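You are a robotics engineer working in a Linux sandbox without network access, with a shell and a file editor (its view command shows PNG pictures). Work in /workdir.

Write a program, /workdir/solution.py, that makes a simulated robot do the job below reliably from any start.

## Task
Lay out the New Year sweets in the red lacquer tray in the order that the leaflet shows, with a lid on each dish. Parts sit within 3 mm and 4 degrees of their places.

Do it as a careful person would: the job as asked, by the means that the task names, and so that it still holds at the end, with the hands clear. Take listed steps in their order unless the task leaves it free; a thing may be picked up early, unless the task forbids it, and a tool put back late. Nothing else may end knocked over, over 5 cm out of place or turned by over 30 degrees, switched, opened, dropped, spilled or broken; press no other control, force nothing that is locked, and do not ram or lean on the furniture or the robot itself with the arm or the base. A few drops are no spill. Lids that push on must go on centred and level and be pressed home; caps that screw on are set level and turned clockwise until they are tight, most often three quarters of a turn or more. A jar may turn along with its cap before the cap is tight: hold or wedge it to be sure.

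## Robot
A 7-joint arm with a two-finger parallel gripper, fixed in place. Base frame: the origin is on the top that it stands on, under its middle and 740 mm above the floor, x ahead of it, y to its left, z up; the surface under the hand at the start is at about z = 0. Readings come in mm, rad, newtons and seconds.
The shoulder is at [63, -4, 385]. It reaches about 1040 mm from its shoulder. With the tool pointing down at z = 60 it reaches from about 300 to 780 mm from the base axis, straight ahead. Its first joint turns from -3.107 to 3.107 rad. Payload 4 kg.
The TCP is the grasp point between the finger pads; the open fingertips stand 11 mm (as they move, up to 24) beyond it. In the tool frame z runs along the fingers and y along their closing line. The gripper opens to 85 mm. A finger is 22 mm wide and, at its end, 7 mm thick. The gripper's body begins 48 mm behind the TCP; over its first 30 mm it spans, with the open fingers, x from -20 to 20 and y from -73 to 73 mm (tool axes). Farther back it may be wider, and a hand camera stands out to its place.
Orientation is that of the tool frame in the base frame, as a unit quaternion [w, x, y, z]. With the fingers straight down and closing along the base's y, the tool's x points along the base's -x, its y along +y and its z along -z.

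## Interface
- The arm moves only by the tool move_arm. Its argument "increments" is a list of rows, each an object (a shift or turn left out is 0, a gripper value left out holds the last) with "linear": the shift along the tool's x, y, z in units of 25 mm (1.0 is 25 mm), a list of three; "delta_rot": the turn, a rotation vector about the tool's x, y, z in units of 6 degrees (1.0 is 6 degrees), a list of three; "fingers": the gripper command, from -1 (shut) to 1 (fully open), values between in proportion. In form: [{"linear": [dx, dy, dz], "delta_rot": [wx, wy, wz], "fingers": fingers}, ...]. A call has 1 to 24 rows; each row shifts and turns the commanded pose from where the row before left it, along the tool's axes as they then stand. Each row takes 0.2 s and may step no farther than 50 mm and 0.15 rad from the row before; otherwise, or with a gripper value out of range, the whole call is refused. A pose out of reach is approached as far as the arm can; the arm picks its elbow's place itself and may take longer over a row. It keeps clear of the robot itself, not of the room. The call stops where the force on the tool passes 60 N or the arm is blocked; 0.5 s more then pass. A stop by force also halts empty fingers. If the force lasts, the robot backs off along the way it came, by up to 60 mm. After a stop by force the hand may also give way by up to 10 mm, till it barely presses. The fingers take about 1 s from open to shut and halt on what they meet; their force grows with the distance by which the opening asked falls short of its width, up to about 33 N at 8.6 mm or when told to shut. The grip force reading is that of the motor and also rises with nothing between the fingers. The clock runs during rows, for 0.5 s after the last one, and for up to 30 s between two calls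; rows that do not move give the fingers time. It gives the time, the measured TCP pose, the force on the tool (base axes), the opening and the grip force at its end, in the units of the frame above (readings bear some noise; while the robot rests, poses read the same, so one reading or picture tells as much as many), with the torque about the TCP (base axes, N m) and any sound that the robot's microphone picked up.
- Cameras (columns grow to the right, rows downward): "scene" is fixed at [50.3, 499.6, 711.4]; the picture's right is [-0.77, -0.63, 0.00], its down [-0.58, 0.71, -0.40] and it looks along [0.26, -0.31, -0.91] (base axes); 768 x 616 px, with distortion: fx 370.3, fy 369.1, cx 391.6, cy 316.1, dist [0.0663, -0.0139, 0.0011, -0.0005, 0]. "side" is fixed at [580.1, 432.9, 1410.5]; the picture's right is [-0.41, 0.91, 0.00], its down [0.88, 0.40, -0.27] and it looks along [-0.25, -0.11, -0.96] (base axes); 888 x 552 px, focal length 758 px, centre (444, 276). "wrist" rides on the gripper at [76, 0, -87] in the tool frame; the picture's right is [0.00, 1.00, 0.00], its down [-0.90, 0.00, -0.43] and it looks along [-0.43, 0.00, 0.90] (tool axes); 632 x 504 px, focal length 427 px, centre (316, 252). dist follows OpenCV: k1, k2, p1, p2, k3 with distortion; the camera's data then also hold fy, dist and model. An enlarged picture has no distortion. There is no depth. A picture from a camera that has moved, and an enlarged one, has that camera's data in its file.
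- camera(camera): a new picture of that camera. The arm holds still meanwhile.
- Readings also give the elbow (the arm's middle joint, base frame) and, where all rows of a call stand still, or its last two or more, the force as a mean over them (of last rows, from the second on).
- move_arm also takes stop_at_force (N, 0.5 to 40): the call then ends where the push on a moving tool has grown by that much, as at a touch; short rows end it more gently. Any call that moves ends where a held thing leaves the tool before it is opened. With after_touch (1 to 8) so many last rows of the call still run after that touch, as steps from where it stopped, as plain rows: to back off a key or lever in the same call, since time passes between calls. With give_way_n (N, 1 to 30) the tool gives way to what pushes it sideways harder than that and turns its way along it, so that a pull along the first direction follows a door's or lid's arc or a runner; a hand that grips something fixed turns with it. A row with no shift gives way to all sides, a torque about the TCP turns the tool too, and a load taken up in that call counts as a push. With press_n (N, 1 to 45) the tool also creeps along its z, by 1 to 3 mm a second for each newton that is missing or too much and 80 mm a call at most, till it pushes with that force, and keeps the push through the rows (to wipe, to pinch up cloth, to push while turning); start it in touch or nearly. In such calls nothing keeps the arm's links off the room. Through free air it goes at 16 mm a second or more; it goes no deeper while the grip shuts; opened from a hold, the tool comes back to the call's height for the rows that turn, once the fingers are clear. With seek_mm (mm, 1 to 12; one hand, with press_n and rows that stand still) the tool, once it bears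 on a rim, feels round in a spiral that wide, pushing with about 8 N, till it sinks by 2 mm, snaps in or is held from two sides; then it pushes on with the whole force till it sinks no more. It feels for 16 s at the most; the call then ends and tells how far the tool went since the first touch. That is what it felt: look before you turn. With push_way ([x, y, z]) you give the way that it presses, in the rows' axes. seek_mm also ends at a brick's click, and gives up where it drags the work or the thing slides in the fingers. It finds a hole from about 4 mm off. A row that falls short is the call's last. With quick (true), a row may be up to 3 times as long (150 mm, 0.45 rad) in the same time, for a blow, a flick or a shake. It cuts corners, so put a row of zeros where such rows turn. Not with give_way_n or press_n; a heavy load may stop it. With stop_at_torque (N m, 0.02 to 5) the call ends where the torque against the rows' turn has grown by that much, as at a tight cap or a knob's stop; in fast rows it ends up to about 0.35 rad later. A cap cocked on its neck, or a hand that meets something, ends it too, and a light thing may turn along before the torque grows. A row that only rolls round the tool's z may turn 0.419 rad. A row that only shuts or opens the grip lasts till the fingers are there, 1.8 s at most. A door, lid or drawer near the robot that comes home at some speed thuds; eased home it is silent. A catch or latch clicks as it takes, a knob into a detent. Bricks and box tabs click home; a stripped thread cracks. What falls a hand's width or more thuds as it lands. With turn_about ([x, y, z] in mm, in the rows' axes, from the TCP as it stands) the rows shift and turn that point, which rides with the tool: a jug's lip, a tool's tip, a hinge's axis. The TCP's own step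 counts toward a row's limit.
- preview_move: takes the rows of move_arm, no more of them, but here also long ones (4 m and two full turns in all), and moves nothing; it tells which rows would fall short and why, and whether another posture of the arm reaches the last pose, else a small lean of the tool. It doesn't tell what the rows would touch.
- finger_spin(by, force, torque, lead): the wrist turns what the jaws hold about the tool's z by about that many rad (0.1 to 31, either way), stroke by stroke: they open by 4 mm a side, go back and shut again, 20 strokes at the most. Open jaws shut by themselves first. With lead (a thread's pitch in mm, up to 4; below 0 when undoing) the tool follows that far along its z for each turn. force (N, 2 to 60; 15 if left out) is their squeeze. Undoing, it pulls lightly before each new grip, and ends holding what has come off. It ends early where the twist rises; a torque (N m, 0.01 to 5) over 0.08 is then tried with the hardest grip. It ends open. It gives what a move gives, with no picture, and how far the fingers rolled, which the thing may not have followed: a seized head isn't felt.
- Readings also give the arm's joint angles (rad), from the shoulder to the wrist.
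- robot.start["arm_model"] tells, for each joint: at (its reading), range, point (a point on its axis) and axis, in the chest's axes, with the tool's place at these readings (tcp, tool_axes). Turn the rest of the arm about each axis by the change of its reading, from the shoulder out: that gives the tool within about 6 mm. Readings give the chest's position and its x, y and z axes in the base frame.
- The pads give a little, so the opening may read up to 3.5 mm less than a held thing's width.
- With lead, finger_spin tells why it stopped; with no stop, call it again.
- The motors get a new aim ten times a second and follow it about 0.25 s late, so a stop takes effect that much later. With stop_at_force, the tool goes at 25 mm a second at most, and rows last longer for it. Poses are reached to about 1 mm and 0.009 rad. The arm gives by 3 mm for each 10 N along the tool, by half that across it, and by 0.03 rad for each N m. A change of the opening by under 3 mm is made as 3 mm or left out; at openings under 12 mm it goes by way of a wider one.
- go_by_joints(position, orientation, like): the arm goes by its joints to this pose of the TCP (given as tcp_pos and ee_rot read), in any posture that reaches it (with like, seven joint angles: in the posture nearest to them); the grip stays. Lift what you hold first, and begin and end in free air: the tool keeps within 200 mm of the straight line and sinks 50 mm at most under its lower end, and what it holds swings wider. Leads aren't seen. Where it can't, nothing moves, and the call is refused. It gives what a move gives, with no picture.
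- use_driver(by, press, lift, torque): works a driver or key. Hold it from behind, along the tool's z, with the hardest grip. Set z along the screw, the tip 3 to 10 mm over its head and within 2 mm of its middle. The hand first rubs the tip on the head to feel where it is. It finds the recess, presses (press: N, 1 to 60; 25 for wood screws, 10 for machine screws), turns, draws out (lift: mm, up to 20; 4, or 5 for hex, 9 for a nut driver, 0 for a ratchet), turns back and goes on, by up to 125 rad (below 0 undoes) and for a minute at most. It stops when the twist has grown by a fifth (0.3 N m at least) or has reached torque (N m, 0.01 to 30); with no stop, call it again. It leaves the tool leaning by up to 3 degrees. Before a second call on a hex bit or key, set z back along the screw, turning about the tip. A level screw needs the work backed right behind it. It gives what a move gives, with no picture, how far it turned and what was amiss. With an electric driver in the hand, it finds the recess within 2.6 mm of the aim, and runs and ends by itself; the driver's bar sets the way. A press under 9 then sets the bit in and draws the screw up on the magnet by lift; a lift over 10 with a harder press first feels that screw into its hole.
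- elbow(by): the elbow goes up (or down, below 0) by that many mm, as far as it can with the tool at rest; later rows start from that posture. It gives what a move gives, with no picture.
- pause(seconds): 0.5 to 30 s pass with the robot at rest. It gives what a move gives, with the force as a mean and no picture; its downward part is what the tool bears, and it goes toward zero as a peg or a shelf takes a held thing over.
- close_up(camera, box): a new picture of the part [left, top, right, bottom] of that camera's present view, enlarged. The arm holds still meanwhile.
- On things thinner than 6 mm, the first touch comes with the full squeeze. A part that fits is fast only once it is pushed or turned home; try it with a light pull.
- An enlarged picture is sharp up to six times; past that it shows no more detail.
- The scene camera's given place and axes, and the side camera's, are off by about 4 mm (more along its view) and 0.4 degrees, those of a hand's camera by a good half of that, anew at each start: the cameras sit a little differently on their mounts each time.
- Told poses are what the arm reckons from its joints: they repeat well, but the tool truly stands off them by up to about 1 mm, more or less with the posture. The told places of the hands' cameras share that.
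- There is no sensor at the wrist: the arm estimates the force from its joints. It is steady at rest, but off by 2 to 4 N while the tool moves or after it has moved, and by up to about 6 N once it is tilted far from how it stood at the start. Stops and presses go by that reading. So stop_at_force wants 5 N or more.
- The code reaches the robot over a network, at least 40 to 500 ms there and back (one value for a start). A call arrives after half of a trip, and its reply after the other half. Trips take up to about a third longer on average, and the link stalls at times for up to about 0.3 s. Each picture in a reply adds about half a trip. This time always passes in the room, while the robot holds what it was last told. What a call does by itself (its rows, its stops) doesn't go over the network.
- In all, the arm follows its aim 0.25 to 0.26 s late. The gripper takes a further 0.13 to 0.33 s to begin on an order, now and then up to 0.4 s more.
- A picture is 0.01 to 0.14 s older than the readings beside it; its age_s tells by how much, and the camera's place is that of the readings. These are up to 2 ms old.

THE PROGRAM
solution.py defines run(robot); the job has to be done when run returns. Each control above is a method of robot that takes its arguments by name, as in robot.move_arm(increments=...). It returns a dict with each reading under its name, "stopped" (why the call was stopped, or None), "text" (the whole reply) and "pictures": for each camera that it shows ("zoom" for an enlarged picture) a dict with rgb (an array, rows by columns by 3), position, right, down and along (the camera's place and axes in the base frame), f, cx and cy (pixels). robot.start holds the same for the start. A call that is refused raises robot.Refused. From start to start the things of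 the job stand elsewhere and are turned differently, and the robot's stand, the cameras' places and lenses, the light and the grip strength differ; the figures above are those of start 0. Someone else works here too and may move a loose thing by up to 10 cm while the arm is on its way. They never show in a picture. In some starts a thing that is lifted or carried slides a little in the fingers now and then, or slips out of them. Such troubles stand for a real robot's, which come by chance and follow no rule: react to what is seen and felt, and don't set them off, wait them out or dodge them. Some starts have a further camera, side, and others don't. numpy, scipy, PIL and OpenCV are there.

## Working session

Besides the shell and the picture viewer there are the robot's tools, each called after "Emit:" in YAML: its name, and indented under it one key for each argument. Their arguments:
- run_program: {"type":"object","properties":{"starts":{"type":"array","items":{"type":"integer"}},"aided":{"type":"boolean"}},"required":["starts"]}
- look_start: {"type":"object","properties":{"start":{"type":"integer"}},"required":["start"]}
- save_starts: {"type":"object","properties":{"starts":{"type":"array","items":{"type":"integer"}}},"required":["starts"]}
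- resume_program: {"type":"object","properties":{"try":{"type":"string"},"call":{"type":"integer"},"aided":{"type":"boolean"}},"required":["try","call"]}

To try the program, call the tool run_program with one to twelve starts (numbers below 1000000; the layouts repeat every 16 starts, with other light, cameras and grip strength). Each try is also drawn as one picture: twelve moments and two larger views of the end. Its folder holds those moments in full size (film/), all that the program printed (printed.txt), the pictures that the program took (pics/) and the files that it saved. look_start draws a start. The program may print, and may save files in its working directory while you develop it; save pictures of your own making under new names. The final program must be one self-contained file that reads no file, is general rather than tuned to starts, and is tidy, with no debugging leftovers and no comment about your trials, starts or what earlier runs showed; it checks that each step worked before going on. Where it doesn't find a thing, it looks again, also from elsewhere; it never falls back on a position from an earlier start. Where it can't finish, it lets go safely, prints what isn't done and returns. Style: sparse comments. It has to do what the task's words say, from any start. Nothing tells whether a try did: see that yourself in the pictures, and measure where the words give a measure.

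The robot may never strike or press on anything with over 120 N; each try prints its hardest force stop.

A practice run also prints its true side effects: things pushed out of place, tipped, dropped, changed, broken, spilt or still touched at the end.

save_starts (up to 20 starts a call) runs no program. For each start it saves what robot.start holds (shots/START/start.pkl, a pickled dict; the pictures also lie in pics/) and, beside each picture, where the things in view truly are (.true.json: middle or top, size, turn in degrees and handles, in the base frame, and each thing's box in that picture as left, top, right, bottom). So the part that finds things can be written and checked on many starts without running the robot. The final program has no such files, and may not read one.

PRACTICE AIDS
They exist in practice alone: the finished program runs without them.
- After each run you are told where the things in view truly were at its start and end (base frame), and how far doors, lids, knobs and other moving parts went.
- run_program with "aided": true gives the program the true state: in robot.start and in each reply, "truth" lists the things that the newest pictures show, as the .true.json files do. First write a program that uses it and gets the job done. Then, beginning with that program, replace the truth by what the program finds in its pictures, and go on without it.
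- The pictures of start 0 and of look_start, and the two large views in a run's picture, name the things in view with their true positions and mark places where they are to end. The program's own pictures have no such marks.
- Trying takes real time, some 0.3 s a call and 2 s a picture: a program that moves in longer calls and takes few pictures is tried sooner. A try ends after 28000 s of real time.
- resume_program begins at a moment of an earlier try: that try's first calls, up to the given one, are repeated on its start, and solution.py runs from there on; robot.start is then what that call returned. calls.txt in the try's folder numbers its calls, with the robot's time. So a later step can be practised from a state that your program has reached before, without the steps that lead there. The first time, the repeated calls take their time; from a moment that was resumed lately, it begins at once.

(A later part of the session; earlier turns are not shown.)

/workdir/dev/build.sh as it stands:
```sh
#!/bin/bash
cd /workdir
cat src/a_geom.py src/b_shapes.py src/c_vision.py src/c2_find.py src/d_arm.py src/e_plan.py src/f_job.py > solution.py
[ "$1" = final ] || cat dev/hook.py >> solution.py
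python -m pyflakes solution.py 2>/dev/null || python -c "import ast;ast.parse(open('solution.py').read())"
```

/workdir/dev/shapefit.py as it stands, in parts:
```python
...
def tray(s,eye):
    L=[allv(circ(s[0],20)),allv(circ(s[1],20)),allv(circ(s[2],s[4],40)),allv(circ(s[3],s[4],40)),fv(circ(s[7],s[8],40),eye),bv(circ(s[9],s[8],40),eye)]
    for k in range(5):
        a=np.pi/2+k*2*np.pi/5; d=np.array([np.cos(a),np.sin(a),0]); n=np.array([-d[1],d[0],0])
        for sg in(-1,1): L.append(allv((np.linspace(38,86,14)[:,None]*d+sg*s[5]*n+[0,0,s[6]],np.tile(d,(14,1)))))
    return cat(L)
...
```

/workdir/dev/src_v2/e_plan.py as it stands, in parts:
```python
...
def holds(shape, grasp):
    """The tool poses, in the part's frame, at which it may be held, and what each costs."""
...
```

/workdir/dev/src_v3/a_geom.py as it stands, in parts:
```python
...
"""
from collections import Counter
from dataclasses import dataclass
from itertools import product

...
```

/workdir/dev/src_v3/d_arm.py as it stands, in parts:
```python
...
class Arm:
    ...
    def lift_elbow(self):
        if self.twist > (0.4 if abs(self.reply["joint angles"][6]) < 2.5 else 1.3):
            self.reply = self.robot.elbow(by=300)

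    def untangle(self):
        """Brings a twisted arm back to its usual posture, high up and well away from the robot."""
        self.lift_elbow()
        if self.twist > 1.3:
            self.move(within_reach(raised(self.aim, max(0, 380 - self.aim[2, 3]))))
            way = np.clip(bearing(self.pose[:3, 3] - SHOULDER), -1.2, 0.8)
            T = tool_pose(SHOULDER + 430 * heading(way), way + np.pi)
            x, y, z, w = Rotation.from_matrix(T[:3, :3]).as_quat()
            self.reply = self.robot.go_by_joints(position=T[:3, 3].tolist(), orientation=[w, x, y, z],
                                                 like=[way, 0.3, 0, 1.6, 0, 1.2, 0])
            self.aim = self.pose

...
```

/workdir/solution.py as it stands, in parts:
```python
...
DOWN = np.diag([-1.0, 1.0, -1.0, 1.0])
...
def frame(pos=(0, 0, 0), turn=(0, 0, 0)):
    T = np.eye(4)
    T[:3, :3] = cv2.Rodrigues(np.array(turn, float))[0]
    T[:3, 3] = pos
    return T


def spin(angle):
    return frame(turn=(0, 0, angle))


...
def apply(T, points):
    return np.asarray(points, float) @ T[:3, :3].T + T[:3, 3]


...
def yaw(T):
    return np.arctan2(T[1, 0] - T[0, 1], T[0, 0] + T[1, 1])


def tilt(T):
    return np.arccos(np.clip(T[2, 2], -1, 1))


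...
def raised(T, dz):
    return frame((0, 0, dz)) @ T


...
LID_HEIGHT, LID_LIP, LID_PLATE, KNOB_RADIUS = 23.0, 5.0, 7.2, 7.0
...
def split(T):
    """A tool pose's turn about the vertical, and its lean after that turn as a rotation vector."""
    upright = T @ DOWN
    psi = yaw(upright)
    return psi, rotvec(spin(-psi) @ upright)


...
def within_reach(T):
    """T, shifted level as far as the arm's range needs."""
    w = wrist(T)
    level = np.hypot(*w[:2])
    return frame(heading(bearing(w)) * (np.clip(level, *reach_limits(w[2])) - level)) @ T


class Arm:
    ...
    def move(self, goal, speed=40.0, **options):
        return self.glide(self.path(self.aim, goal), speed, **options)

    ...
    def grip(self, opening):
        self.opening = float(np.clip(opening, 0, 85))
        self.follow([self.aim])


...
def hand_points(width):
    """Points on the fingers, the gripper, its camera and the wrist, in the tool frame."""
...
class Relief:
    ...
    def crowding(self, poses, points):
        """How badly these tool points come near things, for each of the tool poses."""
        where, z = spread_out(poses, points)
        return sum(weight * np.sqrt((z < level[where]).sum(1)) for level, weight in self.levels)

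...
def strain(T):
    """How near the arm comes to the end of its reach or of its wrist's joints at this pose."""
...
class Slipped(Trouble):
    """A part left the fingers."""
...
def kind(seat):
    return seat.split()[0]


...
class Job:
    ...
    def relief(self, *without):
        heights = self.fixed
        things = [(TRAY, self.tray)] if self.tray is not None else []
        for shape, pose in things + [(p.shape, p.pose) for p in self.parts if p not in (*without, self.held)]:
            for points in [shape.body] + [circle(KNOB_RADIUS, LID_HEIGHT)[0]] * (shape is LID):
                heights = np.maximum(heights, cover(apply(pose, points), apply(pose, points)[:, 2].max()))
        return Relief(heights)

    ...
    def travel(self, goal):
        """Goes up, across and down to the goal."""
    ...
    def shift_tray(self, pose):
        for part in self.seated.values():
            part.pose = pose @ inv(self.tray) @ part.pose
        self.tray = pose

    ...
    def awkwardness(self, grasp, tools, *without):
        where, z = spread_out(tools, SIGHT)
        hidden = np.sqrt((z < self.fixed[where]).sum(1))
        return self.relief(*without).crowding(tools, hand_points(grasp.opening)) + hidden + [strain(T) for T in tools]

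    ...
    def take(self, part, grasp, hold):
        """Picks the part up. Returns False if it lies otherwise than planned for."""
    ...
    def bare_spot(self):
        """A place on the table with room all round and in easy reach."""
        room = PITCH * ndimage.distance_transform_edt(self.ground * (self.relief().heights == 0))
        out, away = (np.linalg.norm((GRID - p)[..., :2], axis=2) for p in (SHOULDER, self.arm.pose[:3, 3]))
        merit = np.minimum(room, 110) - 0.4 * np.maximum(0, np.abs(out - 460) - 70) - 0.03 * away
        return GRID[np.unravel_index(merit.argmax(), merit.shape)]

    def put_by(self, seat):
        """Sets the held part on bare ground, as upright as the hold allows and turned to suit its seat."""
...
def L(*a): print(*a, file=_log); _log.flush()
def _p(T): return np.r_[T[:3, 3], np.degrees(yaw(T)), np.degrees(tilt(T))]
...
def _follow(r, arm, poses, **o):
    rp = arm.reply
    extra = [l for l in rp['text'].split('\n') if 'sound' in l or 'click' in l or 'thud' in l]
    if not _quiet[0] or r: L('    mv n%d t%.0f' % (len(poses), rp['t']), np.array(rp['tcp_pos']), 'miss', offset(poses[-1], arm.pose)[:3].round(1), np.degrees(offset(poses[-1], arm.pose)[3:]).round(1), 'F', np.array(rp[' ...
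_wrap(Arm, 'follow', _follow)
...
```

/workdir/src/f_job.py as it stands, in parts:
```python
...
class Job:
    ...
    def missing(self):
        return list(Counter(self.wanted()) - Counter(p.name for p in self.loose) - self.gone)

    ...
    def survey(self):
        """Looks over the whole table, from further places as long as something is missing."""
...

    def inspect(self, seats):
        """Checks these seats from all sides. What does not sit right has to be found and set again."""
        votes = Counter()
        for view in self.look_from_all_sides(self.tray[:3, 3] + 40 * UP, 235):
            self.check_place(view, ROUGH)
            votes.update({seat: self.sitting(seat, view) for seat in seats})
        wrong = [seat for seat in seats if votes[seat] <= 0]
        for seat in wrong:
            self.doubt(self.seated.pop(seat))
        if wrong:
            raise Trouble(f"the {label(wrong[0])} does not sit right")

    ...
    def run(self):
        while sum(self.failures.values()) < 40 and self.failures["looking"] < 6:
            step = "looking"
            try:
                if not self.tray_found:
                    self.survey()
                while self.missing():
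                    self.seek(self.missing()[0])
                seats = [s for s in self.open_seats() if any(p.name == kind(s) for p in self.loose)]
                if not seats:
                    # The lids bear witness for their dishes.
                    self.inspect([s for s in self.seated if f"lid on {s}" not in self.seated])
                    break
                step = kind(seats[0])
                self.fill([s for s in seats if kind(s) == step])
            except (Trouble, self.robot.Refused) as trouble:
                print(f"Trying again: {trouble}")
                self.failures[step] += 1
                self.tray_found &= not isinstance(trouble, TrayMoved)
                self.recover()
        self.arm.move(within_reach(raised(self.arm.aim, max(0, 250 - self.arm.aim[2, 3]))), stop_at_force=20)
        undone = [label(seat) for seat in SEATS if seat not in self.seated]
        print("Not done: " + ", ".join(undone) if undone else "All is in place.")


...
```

```bash
cd /workdir; for s in 58 59 60 61 62 63; do echo == $s; grep -A12 -E "^DROP|^TROUBLE the .* slipped" runs/022_start$s/log.txt | grep -E "^DROP|FALLEN|^PLAN" | awk '!s[$0]++' | cut -c1-135 | sed 's/  */ /g'; done
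```

```text
== 58
DROP orange [ 274.75 -120.7 71.94 -161.57 0.34] in tray [39.08 37.98 71.56 69.95 0.34]
PLAN orange [ 442.44 -103.32 10.81 -169.08 24.6 ] -> orange grasp 0 lean 0.15 tilt 0.45 margins 180 50 roll 2.0 2.6 crowd [0.8] [1
DROP yellow [ 388.9 -145.04 62.47 -15.78 0.12] in tray [ -51.29 -36.96 62.6 -144.19 0.12]
FALLEN yellow [ 388.9 -145.04 0. ] [ 386.68 -173.99 32.82 -6.02 31.61] pics 50
PLAN yellow [ 386.68 -173.99 32.82 -6.02 31.61] -> yellow grasp 0 lean 0.0 tilt 0.55 margins 230 109 roll 1.6 1.7 crowd [0.6] [1
DROP lid [ 330.28 -152.22 90.17 -87.59 0.25] in tray [-20.36 13.57 90.61 144.17 0.25]
== 59
DROP white [ 216. 226.85 64.04 -174.1 0.31] in tray [ 62.59 -44.82 64.06 -0.29 0.31]
PLAN white [ 185.06 320.38 -0.13 -136.85 0. ] -> white grasp 0 lean 0.15 tilt 0.15 margins 120 29 roll -2.1 -2.4 crowd [0.] [1.
DROP lid [316.24 191.02 91.19 -29.7 0.17] in tray [-33.52 2.31 91.6 144.03 0.17]
PLAN lid [ 388.87 -201.69 7.17 -89.92 1.58] -> lid on green grasp 0 lean 0.05 tilt 0.03 margins 134 72 roll 1.9 1.9 crowd [0.] 
DROP lid [216.03 141.09 93.23 176.25 0.19] in tray [71.8 40.2 93.5 -9.99 0.19]
PLAN lid [227.91 47.53 1.74 136.05 2.57] -> lid on white grasp 0 lean 0.4 tilt 0.44 margins 29 49 roll -2.6 -2.2 crowd [0.4] [2.1
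== 60
DROP white [ 296.92 254.89 69.68 -160.03 0.24] in tray [38.09 10.95 69.66 -6.1 0.24]
PLAN white [316.97 393.03 17.44 178.72 10.86] -> white grasp 0 lean 0.0 tilt 0.19 margins 201 79 roll 0.5 1.1 crowd [0.] [1.2]
PLAN white [ 194.69 255.74 0.25 -153.57 0.09] -> white grasp 0 lean 0.25 tilt 0.25 margins 96 122 roll -2.4 -2.2 crowd [5.6] [1
DROP yellow [356.69 337.22 62.57 62.1 0.04] in tray [ -51.26 -37.05 62.22 -144.01 0.04]
FALLEN yellow [356.69 337.22 0. ] [378.09 331.74 30.78 69.49 27.79] pics 53
PLAN yellow [378.09 331.74 30.78 69.49 27.79] -> yellow grasp 0 lean 0.0 tilt 0.49 margins 189 199 roll 1.7 1.8 crowd [0.6] [1.2]
DROP blue [286.67 351.87 71.1 161.51 0.17] in tray [ 5.01 -80.64 70.94 -44.61 0.17]
PLAN blue [ 346.03 438.26 7.86 -164.6 0.38] -> blue grasp 0 lean 0.0 tilt 0.01 margins 203 146 roll 0.8 -0.2 crowd [0.] [1.3]
DROP lid [338.78 303.6 90.32 61.81 0.15] in tray [ -21.24 -14.93 90.19 -144.32 0.15]
FALLEN lid [338.78 303.6 0. ] [379.84 250.98 56.43 87.27 26.96] pics 89
== 61
DROP white [207.66 213.33 71.02 163.95 0.19] in tray [72.95 38.51 71.05 0.5 0.19]
PLAN white [144.68 324.97 0.38 174.81 0. ] -> white grasp 0 lean 0.0 tilt 0.0 margins 87 49 roll 0.2 0.3 crowd [0.] [1.2]
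DROP green [295.79 156.61 69.74 -52.45 0.32] in tray [-27.71 67.49 69.93 144.14 0.32]
PLAN green [323.26 250.67 17.73 -63.92 8.76] -> green grasp 0 lean 0.0 tilt 0.15 margins 153 72 roll -0.2 0.1 crowd [0.5] [1.2]
PLAN blue [353.54 410.04 7.76 1.31 0.17] -> blue grasp 0 lean 0.0 tilt 0.0 margins 225 121 roll 0.6 2.3 crowd [0.] [1.4]
DROP cup [311.84 247.24 69.58 -26.24 0.21] in tray [-17.08 -23.39 70.38 170.18 0.21]
PLAN cup [252.53 356.88 0.57 -0.81 0.53] -> cup grasp 0 lean -0.05 tilt 0.05 margins 146 85 roll -2.4 0.7 crowd [0.] [3.3]
== 62
DROP white [304.21 -44.26 85.93 153.32 0.05] in tray [ 63.38 -52. 85.96 0.05 0.05]
PLAN white [305.45 36.45 1.32 156.79 0.23] -> white grasp 0 lean 0.35 tilt 0.35 margins 75 25 roll -2.4 -2.1 crowd [0.6] [1.]
DROP orange [ 321.28 -157.4 70.12 -117.93 0.15] in tray [-2.47 41.84 70.66 88.7 0.15]
PLAN orange [ 453.3 -185.49 0.06 -32.62 0. ] -> orange grasp 1 lean 0.0 tilt 0.0 margins 158 40 roll 1.4 -0.3 crowd [2.8] [0.
DROP green [ 347.22 -184.04 69.78 -62.84 0.2 ] in tray [-38.07 54.55 70.44 143.7 0.2 ]
PLAN green [ 368.23 -174.47 9.86 -62.07 0. ] -> green grasp 0 lean 0.0 tilt 0.0 margins 104 103 roll 1.0 1.0 crowd [1.] [1.3]
DROP yellow [ 417.7 -149.7 61.4 6.2 0.32] in tray [ -85.4 -7.78 62.14 -147.12 0.32]
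PLAN yellow [ 477.89 -156.5 0. -53.78 0. ] -> yellow grasp 1 lean 0.0 tilt 0.0 margins 174 82 roll 1.0 2.1 crowd [1.3] [1.]
== 63
PLAN green [244.34 463. 7.88 166.32 0. ] -> green grasp 0 lean -0.05 tilt 0.05 margins 214 45 roll 0.1 -2.6 crowd [0.] [1.1]
PLAN green [275.7 404.63 7.73 119.64 0.23] -> green grasp 0 lean 0.0 tilt 0.0 margins 209 59 roll 2.6 0.5 crowd [0.] [1.3]
DROP yellow [277.46 267.71 62.44 52.48 0.36] in tray [ -50.83 -36.85 62.38 -143.59 0.36]
FALLEN yellow [277.46 267.71 0. ] [300.99 256.59 31.66 59.82 29.24] pics 53
PLAN yellow [300.99 256.59 31.66 59.82 29.24] -> yellow grasp 0 lean 0.0 tilt 0.51 margins 217 95 roll 1.5 1.6 crowd [0.6] [1.3]
DROP blue [175.09 256.29 69.97 127.66 0.09] in tray [ 50.54 -54.37 69.95 -68.48 0.09]
PLAN blue [225.17 337.96 16.08 173.59 9.6 ] -> blue grasp 0 lean 0.0 tilt 0.17 margins 177 56 roll 0.3 -0.5 crowd [0.4] [1.3]
PLAN blue [218.71 339.54 16.24 173.23 9.28] -> blue grasp 0 lean 0.0 tilt 0.16 margins 174 56 roll 0.2 -0.5 crowd [0.3] [1.3]
DROP cup [239.27 218.06 61.55 -43.92 0.25] in tray [ -0.41 -0. 61.72 119.97 0.25]
FALLEN cup [239.27 218.06 0. ] [ 252.07 213.21 26.47 -159.07 38.85] pics 84
PLAN cup [ 252.07 213.21 26.47 -159.07 38.85] -> cup grasp 0 lean -0.3 tilt 0.4 margins 19 103 roll -1.3 -0.7 crowd [1.9] [2.7]
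DROP lid [ 159.86 179.44 94. -163.72 0.1 ] in tray [88.31 14.71 93.83 0.15 0.1 ]
FALLEN lid [159.86 179.44 0. ] [ 179.17 160.91 43.78 -176.03 0.67] pics 108
PLAN lid [ 179.17 160.91 43.78 -176.03 0.67] -> lid on white grasp 0 lean -0.25 tilt 0.24 margins 25 65 roll -0.2 -0.2 crowd [2.
```

```bash
cd /workdir && cat dev/chaos2.py && python - <<'E'
p='src/f_job.py'; s=open(p).read()
old='''    def inspect(self, seats):
        """Checks these seats from all sides. What does not sit right has to be found and set again."""
        votes = Counter()
'''
new='''    def uncovered(self):
        """The filled seats that can be seen; the lids bear witness for their dishes."""
        return [seat for seat in self.seated if f"lid on {seat}" not in self.seated]

    def inspect(self, seats):
        """Checks these seats from all sides. What does not sit right has to be found and set again."""
        votes = Counter()
'''
assert old in s; s=s.replace(old,new)
old='''                    self.survey()
                while self.missing():
'''
new='''                    self.survey()
                    if self.seated:
                        self.inspect(self.uncovered())
                while self.missing():
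'''
assert old in s; s=s.replace(old,new)
old='''                    # The lids bear witness for their dishes.
                    self.inspect([s for s in self.seated if f"lid on {s}" not in self.seated])
'''
new='''                    self.inspect(self.uncovered())
'''
assert old in s; s=s.replace(old,new)
open(p,'w').write(s)
p='src/d_arm.py'; s=open(p).read()
old='''            self.reply = self.robot.go_by_joints(position=T[:3, 3].tolist(), orientation=[w, x, y, z],
                                                 like=[way, 0.3, 0, 1.6, 0, 1.2, 0])
'''
new='''            with suppress(self.robot.Refused):
                self.reply = self.robot.go_by_joints(position=T[:3, 3].tolist(), orientation=[w, x, y, z],
                                                     like=[way, 0.3, 0, 1.6, 0, 1.2, 0])
'''
assert old in s; s=s.replace(old,new)
old='''            self.reply = self.robot.elbow(by=300)
'''
new='''            with suppress(self.robot.Refused):
                self.reply = self.robot.elbow(by=300)
'''
assert old in s; s=s.replace(old,new)
open(p,'w').write(s)
p='src/a_geom.py'; s=open(p).read()
s=s.replace("from collections import Counter\n","from collections import Counter\nfrom contextlib import suppress\n")
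open(p,'w').write(s)
E
```

```text
# ==== dev: tips parts over on purpose
TIPS = {345: dict(white=1, green=1, cup=1, lid=2), 300: dict(orange=1, blue=1, yellow=1, cup=1, lid=1)}
_done = Counter(); _set_down = Job.set_down; _plan = Job.plan; _rng = np.random.default_rng(5)
def _due(job, name):
    key = min(TIPS, key=lambda k: abs(k - job.tray[0, 3]))
    return abs(key - job.tray[0, 3]) < 3 and _done[name] < TIPS[key].get(name, 0)
def _plan2(job, parts, seats):
    r = _plan(job, parts, seats); part, seat, grasp, hold, det = r
    if _due(job, part.name) and not det and tilt(part.pose) < 0.3 and (part.shape is not DISH or part.name in ('green', 'yellow')):
        c = job.awkwardness(grasp, part.pose @ grasp.holds, part) + [20 * abs(split(T)[1][1] - 0.5) for T in grasp.holds]
        return part, seat, grasp, grasp.holds[c.argmin()], False
    return r
Job.plan = _plan2
def _tip(job, seat):
    part, arm = job.held, job.arm
    if not _due(job, part.name) or tilt(job.origin) > 0.3: return _set_down(job, seat)
    _done[part.name] += 1
    best = []; spot0 = job.bare_spot(); relief = job.relief()
    for _ in range(200):
        spot = spot0 + _rng.normal(0, 25, 3) * (1, 1, 0)
        leaned = abs(split(inv(job.in_hand))[1][1]) > 0.3
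        turn = np.array([0, -{'cup': 1.07, 'lid': 1.3}.get(part.name, 1.2), 0]) if leaned else np.array([_rng.choice([-1.3, 1.3]), 0, 0])
        T = frame(spot) @ spin(_rng.uniform(0, 7)) @ frame(turn=turn) @ DOWN
        pts = np.r_[apply(job.in_hand, part.shape.body), hand_points(job.grasp.opening + 8)]
        T = raised(T, 11 - apply(T, pts)[:, 2].min())
        best.append((relief.crowding([T], pts)[0] + strain(T), T))
    job.travel(min(best, key=lambda b: b[0])[1])
    L('DROP', part.name, _p(arm.pose @ job.in_hand), np.array(arm.reply['joint angles']))
    part.pose, job.held = arm.pose @ job.in_hand, None
    arm.grip(job.grasp.opening + 8); arm.move(within_reach(arm.aim @ frame((0, 0, -50))), 10)
    raise Slipped('tipped on purpose')
Job.set_down = _tip
```

```bash
cd /workdir && cat > dev/chaos4.py <<'E'

# ==== dev: flips, a displaced tray, a dish taken out
_done = Counter(); _set_down = Job.set_down; _plan = Job.plan; _rng = np.random.default_rng(5); _mode = []
def _A(job):
    if not _mode: _mode.append(abs(job.tray[0, 3] - 345) < 4)
    return _mode[0]
def _due(job, name): return _A(job) and _done[name] < dict(green=1, yellow=1, lid=3).get(name, 0)
def _plan2(job, parts, seats):
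    r = _plan(job, parts, seats); part, seat, grasp, hold, det = r
    if _due(job, part.name) and not det and tilt(part.pose) < 0.3:
        c = job.awkwardness(grasp, part.pose @ grasp.holds, part) + [20 * abs(split(T)[1][1] - 0.5) for T in grasp.holds]
        return part, seat, grasp, grasp.holds[c.argmin()], False
    return r
Job.plan = _plan2
def _tip(job, seat):
    part, arm = job.held, job.arm
    if not _A(job):
        if seat == 'yellow' and not _done['tray']:
            _done['tray'] = 1; job.shift_tray(frame((50, -30, 0)) @ job.tray @ spin(0.45)); L('BELIEF SHIFT')
        _set_down(job, seat)
        if seat == 'cup' and not _done['out']:
            _done['out'] = 1; d = job.seated['green']; keep = d.pose; job.loose.append(d); del job.seated['green']
            p, s, g, h, _ = _plan(job, [d], ['green'])
            assert job.take(p, g, h); job.put_by('green'); job.last_seen.pop('green'); d.pose = keep; job.seated['green'] = d; L('TOOK OUT')
        if kind(seat) == 'lid' and not _done['press']:
            _done['press'] = 1; lid = job.seated[seat]; arm.grip(0)
            T = frame(apply(lid.pose, (0, 0, LID_HEIGHT + 24 + 6))) @ spin(yaw(arm.aim @ DOWN)) @ DOWN
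            job.travel(T)
            for f in (6, 15, 30, 42):
                r = job.robot.move_arm(increments=[dict(linear=[0, 0, 0])] * 8, press_n=f); L('PRESS', f, r['tcp_pos'], r['contact_force'], r['text'][:300])
            arm.reply = r; arm.aim = arm.pose; arm.move(raised(arm.aim, 50))
        return
    if not _due(job, part.name) or tilt(job.origin) > 0.3: return _set_down(job, seat)
    _done[part.name] += 1
    best = []; spot0 = job.bare_spot(); relief = job.relief()
    for _ in range(300):
        spot = spot0 + _rng.normal(0, 25, 3) * (1, 1, 0)
        T = frame(spot) @ spin(_rng.uniform(0, 7)) @ frame(turn=(0, -1.55, 0)) @ DOWN
        pts = np.r_[apply(job.in_hand, part.shape.body), hand_points(job.grasp.opening + 8)]
        T = raised(T, 11 - apply(T, pts)[:, 2].min())
        best.append((relief.crowding([T], pts)[0] + strain(T), T))
    job.travel(min(best, key=lambda b: b[0])[1])
    L('DROP', part.name, _p(arm.pose @ job.in_hand), np.array(arm.reply['joint angles']))
    part.pose, job.held = arm.pose @ job.in_hand, None
    arm.grip(job.grasp.opening + 12); arm.move(within_reach(arm.aim @ frame((0, 0, -50))), 10)
    raise Slipped('tipped on purpose')
Job.set_down = _tip
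E
dev/build.sh; cat dev/chaos4.py >> solution.py
```

```text
(no output)
```

Emit:
run_program:
  starts: [65,69]
  aided: true

```text
start 65: the program ran to its end; ended at 928 s after 525 calls; force stops 0; side effects: ws basket was pushed out of place; picture: runs/023_start65/film.png
truly, at the start (base frame, mm): red lacquer tray middle [345.0, -116.0, 10.0], turned -38.0 degrees; white sweet dish middle [534.0, 255.0, 25.0], turned -136.0 degrees; clear petal lid middle [258.0, -293.0, 19.0], turned -10.0 degrees; orange sweet dish middle [640.0, 122.0, 25.0], turned -141.0 degrees; clear petal lid middle [151.0, -376.0, 20.0], turned -138.0 degrees; green sweet dish middle [487.0, 170.0, 25.0], turned -141.0 degrees; clear petal lid middle [86.0, -435.0, 20.0], turned -138.0 degrees; yellow sweet dish middle [498.0, -7.0, 25.0], turned -6.0 degrees; clear petal lid middle [126.0, -218.0, 20.0], turned -138.0 degrees; blue sweet dish middle [572.0, 66.0, 25.0], turned -141.0 degrees; clear petal lid middle [25.0, -292.0, 20.0], turned 35.0 degrees; gold lotus seed cup middle [397.0, 93.0, 39.0], turned -27.0 degrees; sweet dish board middle [530.0, 118.0, 4.0], turned -141.0 degrees
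truly, at the end (base frame, mm): red lacquer tray middle [345.0, -116.0, 10.0], turned -38.0 degrees; white sweet dish middle [286.0, -95.0, 27.0], turned 160.0 degrees; clear petal lid middle [286.0, -94.0, 50.0], turned 159.0 degrees; orange sweet dish middle [307.0, -166.0, 27.0], turned -128.0 degrees; clear petal lid middle [407.0, -99.0, 50.0], turned 15.0 degrees; green sweet dish middle [381.0, -167.0, 27.0], turned -57.0 degrees; clear petal lid middle [345.0, -53.0, 50.0], turned 89.0 degrees; yellow sweet dish middle [406.0, -99.0, 27.0], turned 15.0 degrees; clear petal lid middle [381.0, -166.0, 50.0], turned -57.0 degrees; blue sweet dish middle [346.0, -53.0, 27.0], turned 88.0 degrees; clear petal lid middle [307.0, -166.0, 50.0], turned -129.0 degrees; gold lotus seed cup middle [346.0, -116.0, 41.0], turned -64.0 degrees; sweet tray leaflet middle [614.0, -181.0, 133.0], turned -133.0 degrees; dish lid board middle [106.0, -327.0, 4.0], turned -138.0 degrees; sweet dish board middle [530.0, 118.0, 4.0], turned -141.0 degrees
Trying again: tipped on purpose
Trying again: tipped on purpose
Trying again: tipped on purpose
Trying again: tipped on purpose
Trying again: tipped on purpose
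All is in place.

start 69: the program ran to its end; ended at 1117 s after 614 calls; force stops 0; side effects: none; picture: runs/023_start69/film.png
truly, at the start (base frame, mm): red lacquer tray middle [300.0, 276.0, 10.0], turned -96.0 degrees; white sweet dish middle [204.0, 653.0, 25.0], turned 64.0 degrees; clear petal lid middle [382.0, 69.0, 20.0], turned 151.0 degrees; orange sweet dish middle [367.0, 654.0, 25.0], turned -96.0 degrees; clear petal lid middle [389.0, -62.0, 20.0], turned -90.0 degrees; green sweet dish middle [231.0, 557.0, 25.0], turned -97.0 degrees; clear petal lid middle [389.0, -150.0, 20.0], turned -90.0 degrees; yellow sweet dish middle [354.0, 454.0, 25.0], turned -97.0 degrees; clear petal lid middle [262.0, 49.0, 20.0], turned 145.0 degrees; blue sweet dish middle [353.0, 543.0, 25.0], turned 98.0 degrees; clear petal lid middle [254.0, -82.0, 20.0], turned -172.0 degrees; gold lotus seed cup middle [187.0, 458.0, 39.0], turned -143.0 degrees; sweet dish board middle [298.0, 549.0, 4.0], turned -97.0 degrees; sweet tray leaflet middle [560.0, 363.0, 133.0], turned -93.0 degrees
truly, at the end (base frame, mm): red lacquer tray middle [300.0, 276.0, 10.0], turned -96.0 degrees; white sweet dish middle [237.0, 283.0, 27.0], turned 174.0 degrees; clear petal lid middle [287.0, 339.0, 50.0], turned 102.0 degrees; orange sweet dish middle [274.0, 219.0, 27.0], turned -114.0 degrees; clear petal lid middle [237.0, 283.0, 50.0], turned 173.0 degrees; green sweet dish middle [346.0, 234.0, 27.0], turned -43.0 degrees; clear petal lid middle [274.0, 219.0, 50.0], turned -115.0 degrees; yellow sweet dish middle [354.0, 308.0, 27.0], turned 30.0 degrees; clear petal lid middle [346.0, 234.0, 50.0], turned -43.0 degrees; blue sweet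 dish middle [286.0, 338.0, 27.0], turned 102.0 degrees; clear petal lid middle [354.0, 308.0, 50.0], turned 30.0 degrees; gold lotus seed cup middle [299.0, 277.0, 41.0], turned -165.0 degrees; sweet tray leaflet middle [560.0, 363.0, 133.0], turned -93.0 degrees; sweet dish board middle [298.0, 549.0, 4.0], turned -97.0 degrees; dish lid board middle [322.0, -62.0, 4.0], turned -90.0 degrees
Trying again: the tray is not where it was
Trying again: stopped in row 4: the force on the tool changed by as much as was asked; the commanded pose now lies on the row's line, as far along as the tool got
Trying again: the tray is not where it was
Trying again: the green dish does not sit right
All is in place.
```

```bash
cd /workdir && grep -vE "^  fit|^    (lid|white|orange|green|yellow|blue|cup)" runs/023_start65/log.txt | awk '/^    mv/{ if (match($0,/F \[[^]]*\]/)) { s=substr($0,RSTART+3,RLENGTH-4); n=split(s,a," "); m=sqrt(a[1]^2+a[2]^2); if (m<7 && $0 !~ /short|stopped|thud/) next } } {print}' | sed 's/  */ /g' | cut -c1-190 | sed -n '4,70p'; echo ======; grep -E -B3 -A1 "TROUBLE|TOOK|PRESS|BELIEF" runs/023_start69/log.txt | sed 's/  */ /g' | cut -c1-230 | head -60
```

```text
 mv n10 t121 [ 283.4 -101.2 50.6] miss [-0.8 -0.8 4.8] [ 0.1 -0.1 -0. ] F [ 1. -0. 1.] w 56.9 q [-0.4 -0.9 -0.1] stopped in row 10: the force on the tool changed by as much as was asked; the
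SET white [ 0.38 0.35 0. -0.05 0. ] t 124.8 cpu 182
PLAN orange [ 640.41 122.11 7.85 -140.46 0.49] -> orange grasp 0 lean -0.05 tilt 0.06 margins 125 64 roll -1.1 -0.1 crowd [2.4] [1.]
 mv n10 t158 [ 307.4 -166.6 50.5] miss [-0.1 -0.9 4.9] [-0.1 -0.2 0.2] F [ 1. -1. 1.] w 57.2 q [-0. -0. -0.1] stopped in row 10: the force on the tool changed by as much as was asked; the co
SET orange [0.04 0.21 0. 0.11 0. ] t 162.2 cpu 232
PLAN green [ 487.65 169.59 8.19 -140.64 0.04] -> green grasp 0 lean 0.0 tilt 0.0 margins 211 112 roll -1.3 1.1 crowd [0.5] [1.2]
SPOT [492. 186. 0.]
DROP green [ 519.02 144.05 122.93 -156.69 117.39] [1.06 1.54 0.19 1.14 0.9 1.69 0.48]
TROUBLE tipped on purpose
SEEK green [ 519.02 144.05 122.93 -156.69 117.39] gone {} pics 34 cpu 293
 true [('green', [587.0, 128.0, 25.0], -92.0, 0), ('blue', [573.0, 64.0, 25.0], -142.0, 0)]
PLAN green [586.75 128.57 8.54 -92.16 0.16] -> green grasp 1 lean 0.0 tilt 0.0 margins 178 88 roll -0.3 1.0 crowd [0.] [0.9]
 mv n10 t262 [ 365.6 -145.8 62. ] miss [0.1 0.4 5.9] [-0. -0.2 -0.2] F [ 1. -1. 0.] w 2.9 q [-0.1 0.5 0.5] stopped in row 9: the force on the tool changed by as much as was asked; the comman
SET green [-0.24 0.36 0. -0.11 0. ] t 266.2 cpu 342
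PLAN yellow [498.87 -7.17 8.45 -5.92 0. ] -> yellow grasp 0 lean 0.0 tilt 0.0 margins 189 110 roll 1.5 2.1 crowd [0.] [1.3]
SPOT [492. 186. 0.]
DROP yellow [473.37 145.9 123.29 28.22 117.28] [1.21 1.5 0.23 1.35 0.84 1.57 0.38]
TROUBLE tipped on purpose
SEEK yellow [473.37 145.9 123.29 28.22 117.28] gone {} pics 46 cpu 403
 true [('yellow', [479.0, 95.0, 25.0], -8.0, 0), ('gold', [395.0, 92.0, 39.0], -29.0, 0)]
PLAN yellow [479.6 95.17 8.11 -8.32 0. ] -> yellow grasp 0 lean -0.3 tilt 0.3 margins 226 72 roll 1.0 1.9 crowd [8.3] [1.]
 mv n10 t361 [404.3 -93.4 50.7] miss [-0.5 -0.1 5.2] [ 0. 0.1 -0.1] F [-1. -1. -0.] w 56.9 q [0.6 1.3 0.5] stopped in row 9: the force on the tool changed by as much as was asked; the comman
SET yellow [ 0.02 0.09 0. -0.16 0. ] t 364.9 cpu 448
PLAN blue [ 573.17 64.47 7.85 -142.13 0.17] -> blue grasp 0 lean 0.0 tilt 0.0 margins 211 44 roll 2.1 0.1 crowd [0.] [1.3]
 mv n10 t400 [347.4 -52.2 50.3] miss [0.1 0. 5.3] [ 0.1 -0.2 0. ] F [ 1. -1. 0.] w 56.9 q [-0.1 -0.9 1. ] stopped in row 9: the force on the tool changed by as much as was asked; the command
SET blue [0.82 0.87 0. 0.35 0. ] t 404.3 cpu 490
PLAN cup [395.8 92.3 8.51 -0. 0. ] -> cup grasp 0 lean -0.05 tilt 0.05 margins 86 65 roll -2.3 1.0 crowd [0.] [3.3]
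 mv n10 t440 [ 346.8 -115.5 72.6] miss [ 0.4 -0.1 5.6] [ 0.1 0.1 -0. ] F [ 0. -1. 1.] w 56.0 q [-0. -0.7 -1.6] stopped in row 9: the force on the tool changed by as much as was asked; the co
SET cup [-0.43 -0.5 0. -0. 0. ] t 444.3 cpu 531
PLAN lid [ 24.68 -291.29 6.6 35.36 0.43] -> lid on yellow grasp 0 lean 0.0 tilt 0.01 margins 43 110 roll 2.3 0.5 crowd [0.] [0.8]
SPOT [444. 69. 0.]
DROP lid [415.56 37.9 119.82 154.81 117.43] [ 1.5 1.88 1.18 1.42 2.91 -1.44 -1.99]
TROUBLE tipped on purpose
SEEK lid [415.56 37.9 119.82 154.81 117.43] gone {} pics 70 cpu 599
 true [('blue', [347.0, -54.0, 27.0], 87.0, 0), ('clear', [387.0, 4.0, 21.0], 102.0, 24)]
PLAN lid [ 256.11 -293.65 6.66 -10.24 10.27] -> lid on yellow grasp 0 lean 0.0 tilt 0.18 margins 101 110 roll 0.6 0.5 crowd [0.] [0.8]
SPOT [ 282. -321. 0.]
DROP lid [ 353.46 -269.57 122.09 -160.92 116.98] [-1.44 1.49 0.03 1.28 -0.89 1.8 -0.26]
TROUBLE tipped on purpose
SEEK lid [ 353.46 -269.57 122.09 -160.92 116.98] gone {} pics 76 cpu 717
 true [('clear', [387.0, -243.0, 12.0], -43.0, 0), ('orange', [307.0, -166.0, 27.0], -128.0, 0), ('green', [380.0, -167.0, 27.0], -57.0, 0)]
PLAN lid [ 152.37 -375.41 8.2 -137.29 0.71] -> lid on yellow grasp 0 lean 0.0 tilt 0.01 margins 133 110 roll -1.1 0.5 crowd [0.] [0.8]
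SPOT [ 207. -363. 0.]
DROP lid [ 168.29 -390.67 119.5 -141.24 117.26] [-0.28 1.46 0.2 1.69 0.96 1.38 0.11]
 mv n1 t618 [ 197.8 -367.3 113.2] miss [-0.1 -0.1 -0.1] [0.1 0.1 0.1] F [ 2. -2. -2.] w 41.9 q [0.2 1. 0.1] heard: thud
TROUBLE tipped on purpose
SEEK lid [ 168.29 -390.67 119.5 -141.24 117.26] gone {} pics 82 cpu 780
 true [('clear', [130.0, -413.0, 24.0], -145.0, 13), ('clear', [86.0, -435.0, 20.0], -138.0, 0)]
PLAN lid [387.53 0.31 10.61 100.06 24. ] -> lid on orange grasp 0 lean 0.0 tilt 0.42 margins 122 46 roll 1.1 -1.9 crowd [0.5] [0.9]
 mv n7 t694 [ 306.8 -165.7 72. ] miss [-0.2 -0.4 3.2] [ 0. -0. -0.4] F [ 0. -1. 0.] w 14.0 q [ 0.1 -0.8 -1.1] stopped in row 7: the force on the tool changed by as much as was asked; the com
SET lid on orange [-0.25 0.15 0. -0.39 0. ] t 698.3 cpu 842
PLAN lid [ 128.09 -414.07 13.31 -145.62 13.78] -> lid on yellow grasp 0 lean 0.0 tilt 0.24 margins 147 109 roll -1.6 0.3 crowd [0.8] [0.9]
PLAN lid [ 126.21 -217.75 7.89 -137.63 0.33] -> lid on green grasp 0 lean -0.15 tilt 0.15 margins 25 159 roll -0.3 0.2 crowd [0.] [1.1]
 mv n7 t740 [ 383.5 -166.9 73. ] miss [-0.2 0.7 3.3] [-0.1 -0.1 -0.1] F [ 2. -0. -0.] w 13.7 q [-0.2 0.4 -0.1] stopped in row 7: the force on the tool changed by as much as was asked; the co
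SET lid on green [-0.43 0.92 0. -0.25 0. ] t 743.8 cpu 894
PLAN lid [ 385.26 -247.14 4.92 -43.5 2.07] -> lid on white grasp 0 lean -0.1 tilt 0.14 margins 123 24 roll 2.4 -0.4 crowd [2.4] [1.2]
 mv n7 t778 [287.6 -96.2 72.9] miss [ 0.2 -0.3 3.8] [-0. 0. -0.2] F [ 0. -1. 0.] w 13.7 q [ 0. -0.7 0.3] stopped in row 7: the force on the tool changed by as much as was asked; the commande
SET lid on white [-0.55 -0.01 0. -0.13 0. ] t 781.7 cpu 931
PLAN lid [ 86.53 -435.35 7.08 -137.63 0. ] -> lid on blue grasp 0 lean 0.35 tilt 0.35 margins 222 101 roll 2.0 -2.3 crowd [9.6] [0.7]
 mv n7 t819 [349.1 -46.3 73.4] miss [0.4 0.1 3.4] [ 0.1 -0.1 0.1] F [ 2. -2. 0.] w 13.7 q [-0.1 -2.3 0.1] stopped in row 7: the force on the tool changed by as much as was asked; the command
SET lid on blue [ 0.79 -0.74 0. -0.49 0. ] t 822.6 cpu 976
PLAN lid [ 86.05 -435.27 6.92 -137.52 0. ] -> lid on yellow grasp 0 lean 0.0 tilt 0.0 margins 187 107 roll -0.9 0.6 crowd [0.] [1.7]
PLAN lid [ 140.7 -405.62 7.41 -138.84 0. ] -> lid on yellow grasp 0 lean 0.0 tilt 0.0 margins 165 107 roll -1.0 0.6 crowd [0.] [1.7]
 mv n7 t875 [407.7 -99. 76.4] miss [ 0.8 -0.3 8.2] [0.1 0.1 0. ] F [ 0. -2. -0.] w 14.0 q [-0.1 0.4 0.2] stopped in row 5: the force on the tool changed by as much as was asked; the commande
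 mv n7 t892 [408.5 -98.7 71.6] miss [-0.1 0.2 3.3] [ 0. -0.4 0.2] F [ 0. -2. -0.] w 14.0 q [-0.1 0.3 0.2] stopped in row 7: the force on the tool changed by as much as was asked; the command
SET lid on yellow [ 1.24 -0.19 0. -0.65 0. ] t 895.6 cpu 1068
======
 mv n1 t311 [353.8 453.8 49.2] miss [ 0.2 -0.1 0.9] [-0.1 0.4 -0.1] F [0. 1. 0.] w 57.2 q [ 0.1 -0.1 -1.1] 
 mv n5 t312 [353.8 454.2 78.4] miss [ 0. 0.4 -0.6] [-0.1 0.2 -0.1] F [ 0. 0. -2.] w 57.2 q [ 0.1 -0.1 -1.1] 
 fit pic48 dish [353.64 454.58 37.08 -97.36 0. ] score 0.99 share 0.80 d [ 0.5 -0.3 -0.7] [ 0.1 -0.3 0.1] err [-0.36 0.58 0.08 -0.36 0. ]
BELIEF SHIFT
 mv n3 t314 [353.7 454.1 111.9] miss [-0.1 -0. 0.6] [-0. 0.1 -0. ] F [-1. -0. -3.] w 57.2 q [ 0.1 -0.1 -1.1] 
--
 mv n2 t322 [417.4 275.2 103.3] miss [ 0.6 -0.4 0.2] [-0.1 -0.2 -0. ] F [ 1. 1. -1.] w 57.2 q [-0.3 0.4 1.5] 
 fit pic49 dish [416.86 275.74 62.25 55.47 0.24] score 1.00 share 0.80 d [-0. -0. -0.] [0. 0. 0.] err [-0.23 -0.24 0.25 -0.53 0.24]
 fit pic49 tray [ 350.05 245.33 -0.14 -160.48 0. ] score 0.27 share 0.39 d [ 0.1 -0.2 0. ] [0. 0. 0.] err [ 50.05 -30.67 -0.14 25.52 0. ]
TROUBLE the tray is not where it was
 mv n1 t324 [417.3 275.4 103.4] miss [0. 0.1 0.1] [-0. -0.1 -0. ] F [ 0. 1. -1.] w 56.9 q [-0.3 0.4 1.5] 
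--
 mv n13 t568 [302.1 486. 59.4] miss [ 0.6 -0.1 14.5] [-0. -0.1 -0.1] F [-2. -0. 0.] w 4.0 q [ 0.1 -0.1 0.5] stopped in row 10: the force on the tool changed by as much as was asked; the commanded po
 mv n1 t569 [302.1 486. 59.3] miss [ 0. 0. -0.1] [-0. -0. 0.] F [-1. 0. 0.] w 14.0 q [ 0.1 -0.1 0.5] 
 mv n5 t571 [302.1 486.1 83.6] miss [ 0. 0.1 -0.2] [ 0. 0. -0.] F [ 0. 0. -2.] w 14.0 q [ 0.1 -0.1 0.5] 
TOOK OUT
PLAN lid [ 388.54 -149.4 7.56 -90.29 1.46] -> lid on orange grasp 0 lean 0.0 tilt 0.03 margins 105 55 roll 2.0 0.3 crowd [0.] [0.8]
--
 mv n1 t615 [260.5 192. 166.9] miss [ 0. -0. -0.2] [-0.1 0.1 -0. ] F [-0. 1. -2.] w 0.0 q [ 0.4 -0.4 0.8] 
 mv n2 t616 [273.7 219.2 166.6] miss [-0.1 0.3 -0.3] [-0.3 0.1 -0. ] F [-0. 0. -1.] w 0.0 q [ 0.4 -0.4 0.8] 
 mv n8 t621 [274.6 218.8 92.3] miss [ 0.8 -0.1 0.6] [ 0.1 0.1 -0. ] F [0. 0. 0.] w 0.0 q [ 0.2 -0.6 1. ] 
PRESS 6 [274.4, 219.1, 84.8] [-0.2, -0.2, 6.1] t: 623.2
tcp_pos: [274.4, 219.1, 84.8]
--
joint angles: [0.878, 0.7, 0.119, 2.334, -0.627, 0.136, 0.976]
elbow: [238.2, 205.1, 706.0]
joints 
PRESS 15 [274.6, 219.3, 84.7] [-0.8, -0.9, 14.5] t: 625.4
tcp_pos: [274.6, 219.3, 84.7]
--
joint angles: [0.876, 0.7, 0.117, 2.334, -0.627, 0.134, 0.974]
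elbow: [238.2, 205.1, 706.0]
joi
PRESS 30 [274.7, 219.6, 84.5] [-0.6, -2.5, 30.3] t: 627.7
tcp_pos: [274.7, 219.6, 84.5]
--
joint angles: [0.871, 0.7, 0.108, 2.337, -0.63, 0.124, 0.974]
elbow: [239.0, 204.0, 705.9]
joi
PRESS 42 [274.9, 220.0, 84.4] [-1.9, -2.5, 40.9] t: 629.9
tcp_pos: [274.9, 220.0, 84.4]
--
 fit pic115 lid [336.29 238.14 65.33 -41.03 0.1 ] score 0.90 share 0.75 d [ 0. -0. 0.] [0. 0. 0.] err [ 0.3 0.1 -0.17 -1.03 -0.9 ]
 fit pic115 dish [336.54 242.55 9.91 -42.11 0. ] score 0.77 share 0.35 d [-0.5 5.1 -0. ] [-0. 0. -1.3] err [62.54 23.55 -0.09 71.89 0. ]
 mv n4 t795 [333. 240.9 96.5] miss [ 1.4 -4. 7.5] [-0.3 -0.1 0.6] F [ 0. 1. -0.] w 13.7 q [0.2 0.6 1.2] stopped in row 4: the force on the tool changed by as much as was asked; the commanded pos
TROUBLE stopped in row 4: the force on the tool changed by as much as was asked; the commanded pose now lies on the row's line, as far along as the tool got
 mv n1 t796 [332.5 241.1 96.9] miss [-0.5 0.2 0.4] [-0.1 0. -0.1] F [ 2. -0. 1.] w 13.7 q [0.2 0.6 1.2] 
--
 mv n23 t858 [359.1 238.1 131.5] miss [ 0.6 0.1 -0.8] [-0.2 0.1 -0.4] F [ 1. 1. -2.] w 13.7 q [-0.3 1. 1.2] 
 fit pic122 lid [363.81 237.06 94.51 -42.76 0.19] score 0.79 share 0.69 d [-0. 0. -0.] [-0. -0. -0.] err [-0.16 0.1 0.01 -0.76 0.19]
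 fit pic122 dish [336.79 241.95 9.92 -42.05 0. ] score 0.54 share 0.79 d [ 0.2 -0.6 0. ] [0. 0. 0.1] err [62.79 22.95 -0.08 71.95 0. ]
TROUBLE the tray is not where it was
 mv n1 t862 [359.2 237.9 131.2] miss [ 0.2 -0.2 -0.5] [-0.1 0.2 -0.4] F [ 0. 2. -2.] w 13.7 q [-0.2 0.8 1.3] 
--
 fit pic138 lid [236.07 285.27 36.85 172.82 0.43] score 0.96 share 0.89 d [-0.9 0.2 -2.2] [-0.3 -0.3 0.7] err [-0.99 2.33 -1.65 -0.18 0.43]
 fit pic138 lid [286.63 340.63 37.35 101. 0.75] score 0.97 share 0.82 d [-1.4 1.9 -1.7] [-0.5 -0.5 0.4] err [-0.48 1.74 -1.15 -1. 0.75]
 fit pic138 lid [354.37 308.71 37.98 29.2 1.2 ] score 0.79 share 1.00 d [-0.4 2.1 -1.1] [-1.2 -0. 0.6] err [-0.64 0.95 -0.52 -0.8 1.2 ]
TROUBLE the green dish does not sit right
 mv n1 t981 [310.3 252.1 164.7] miss [ 0.7 -0. -0.5] [ 0. 0. -0.] F [-1. 1. -0.] w 85.0 q [ 0.2 -0.2 -1.7] 
```

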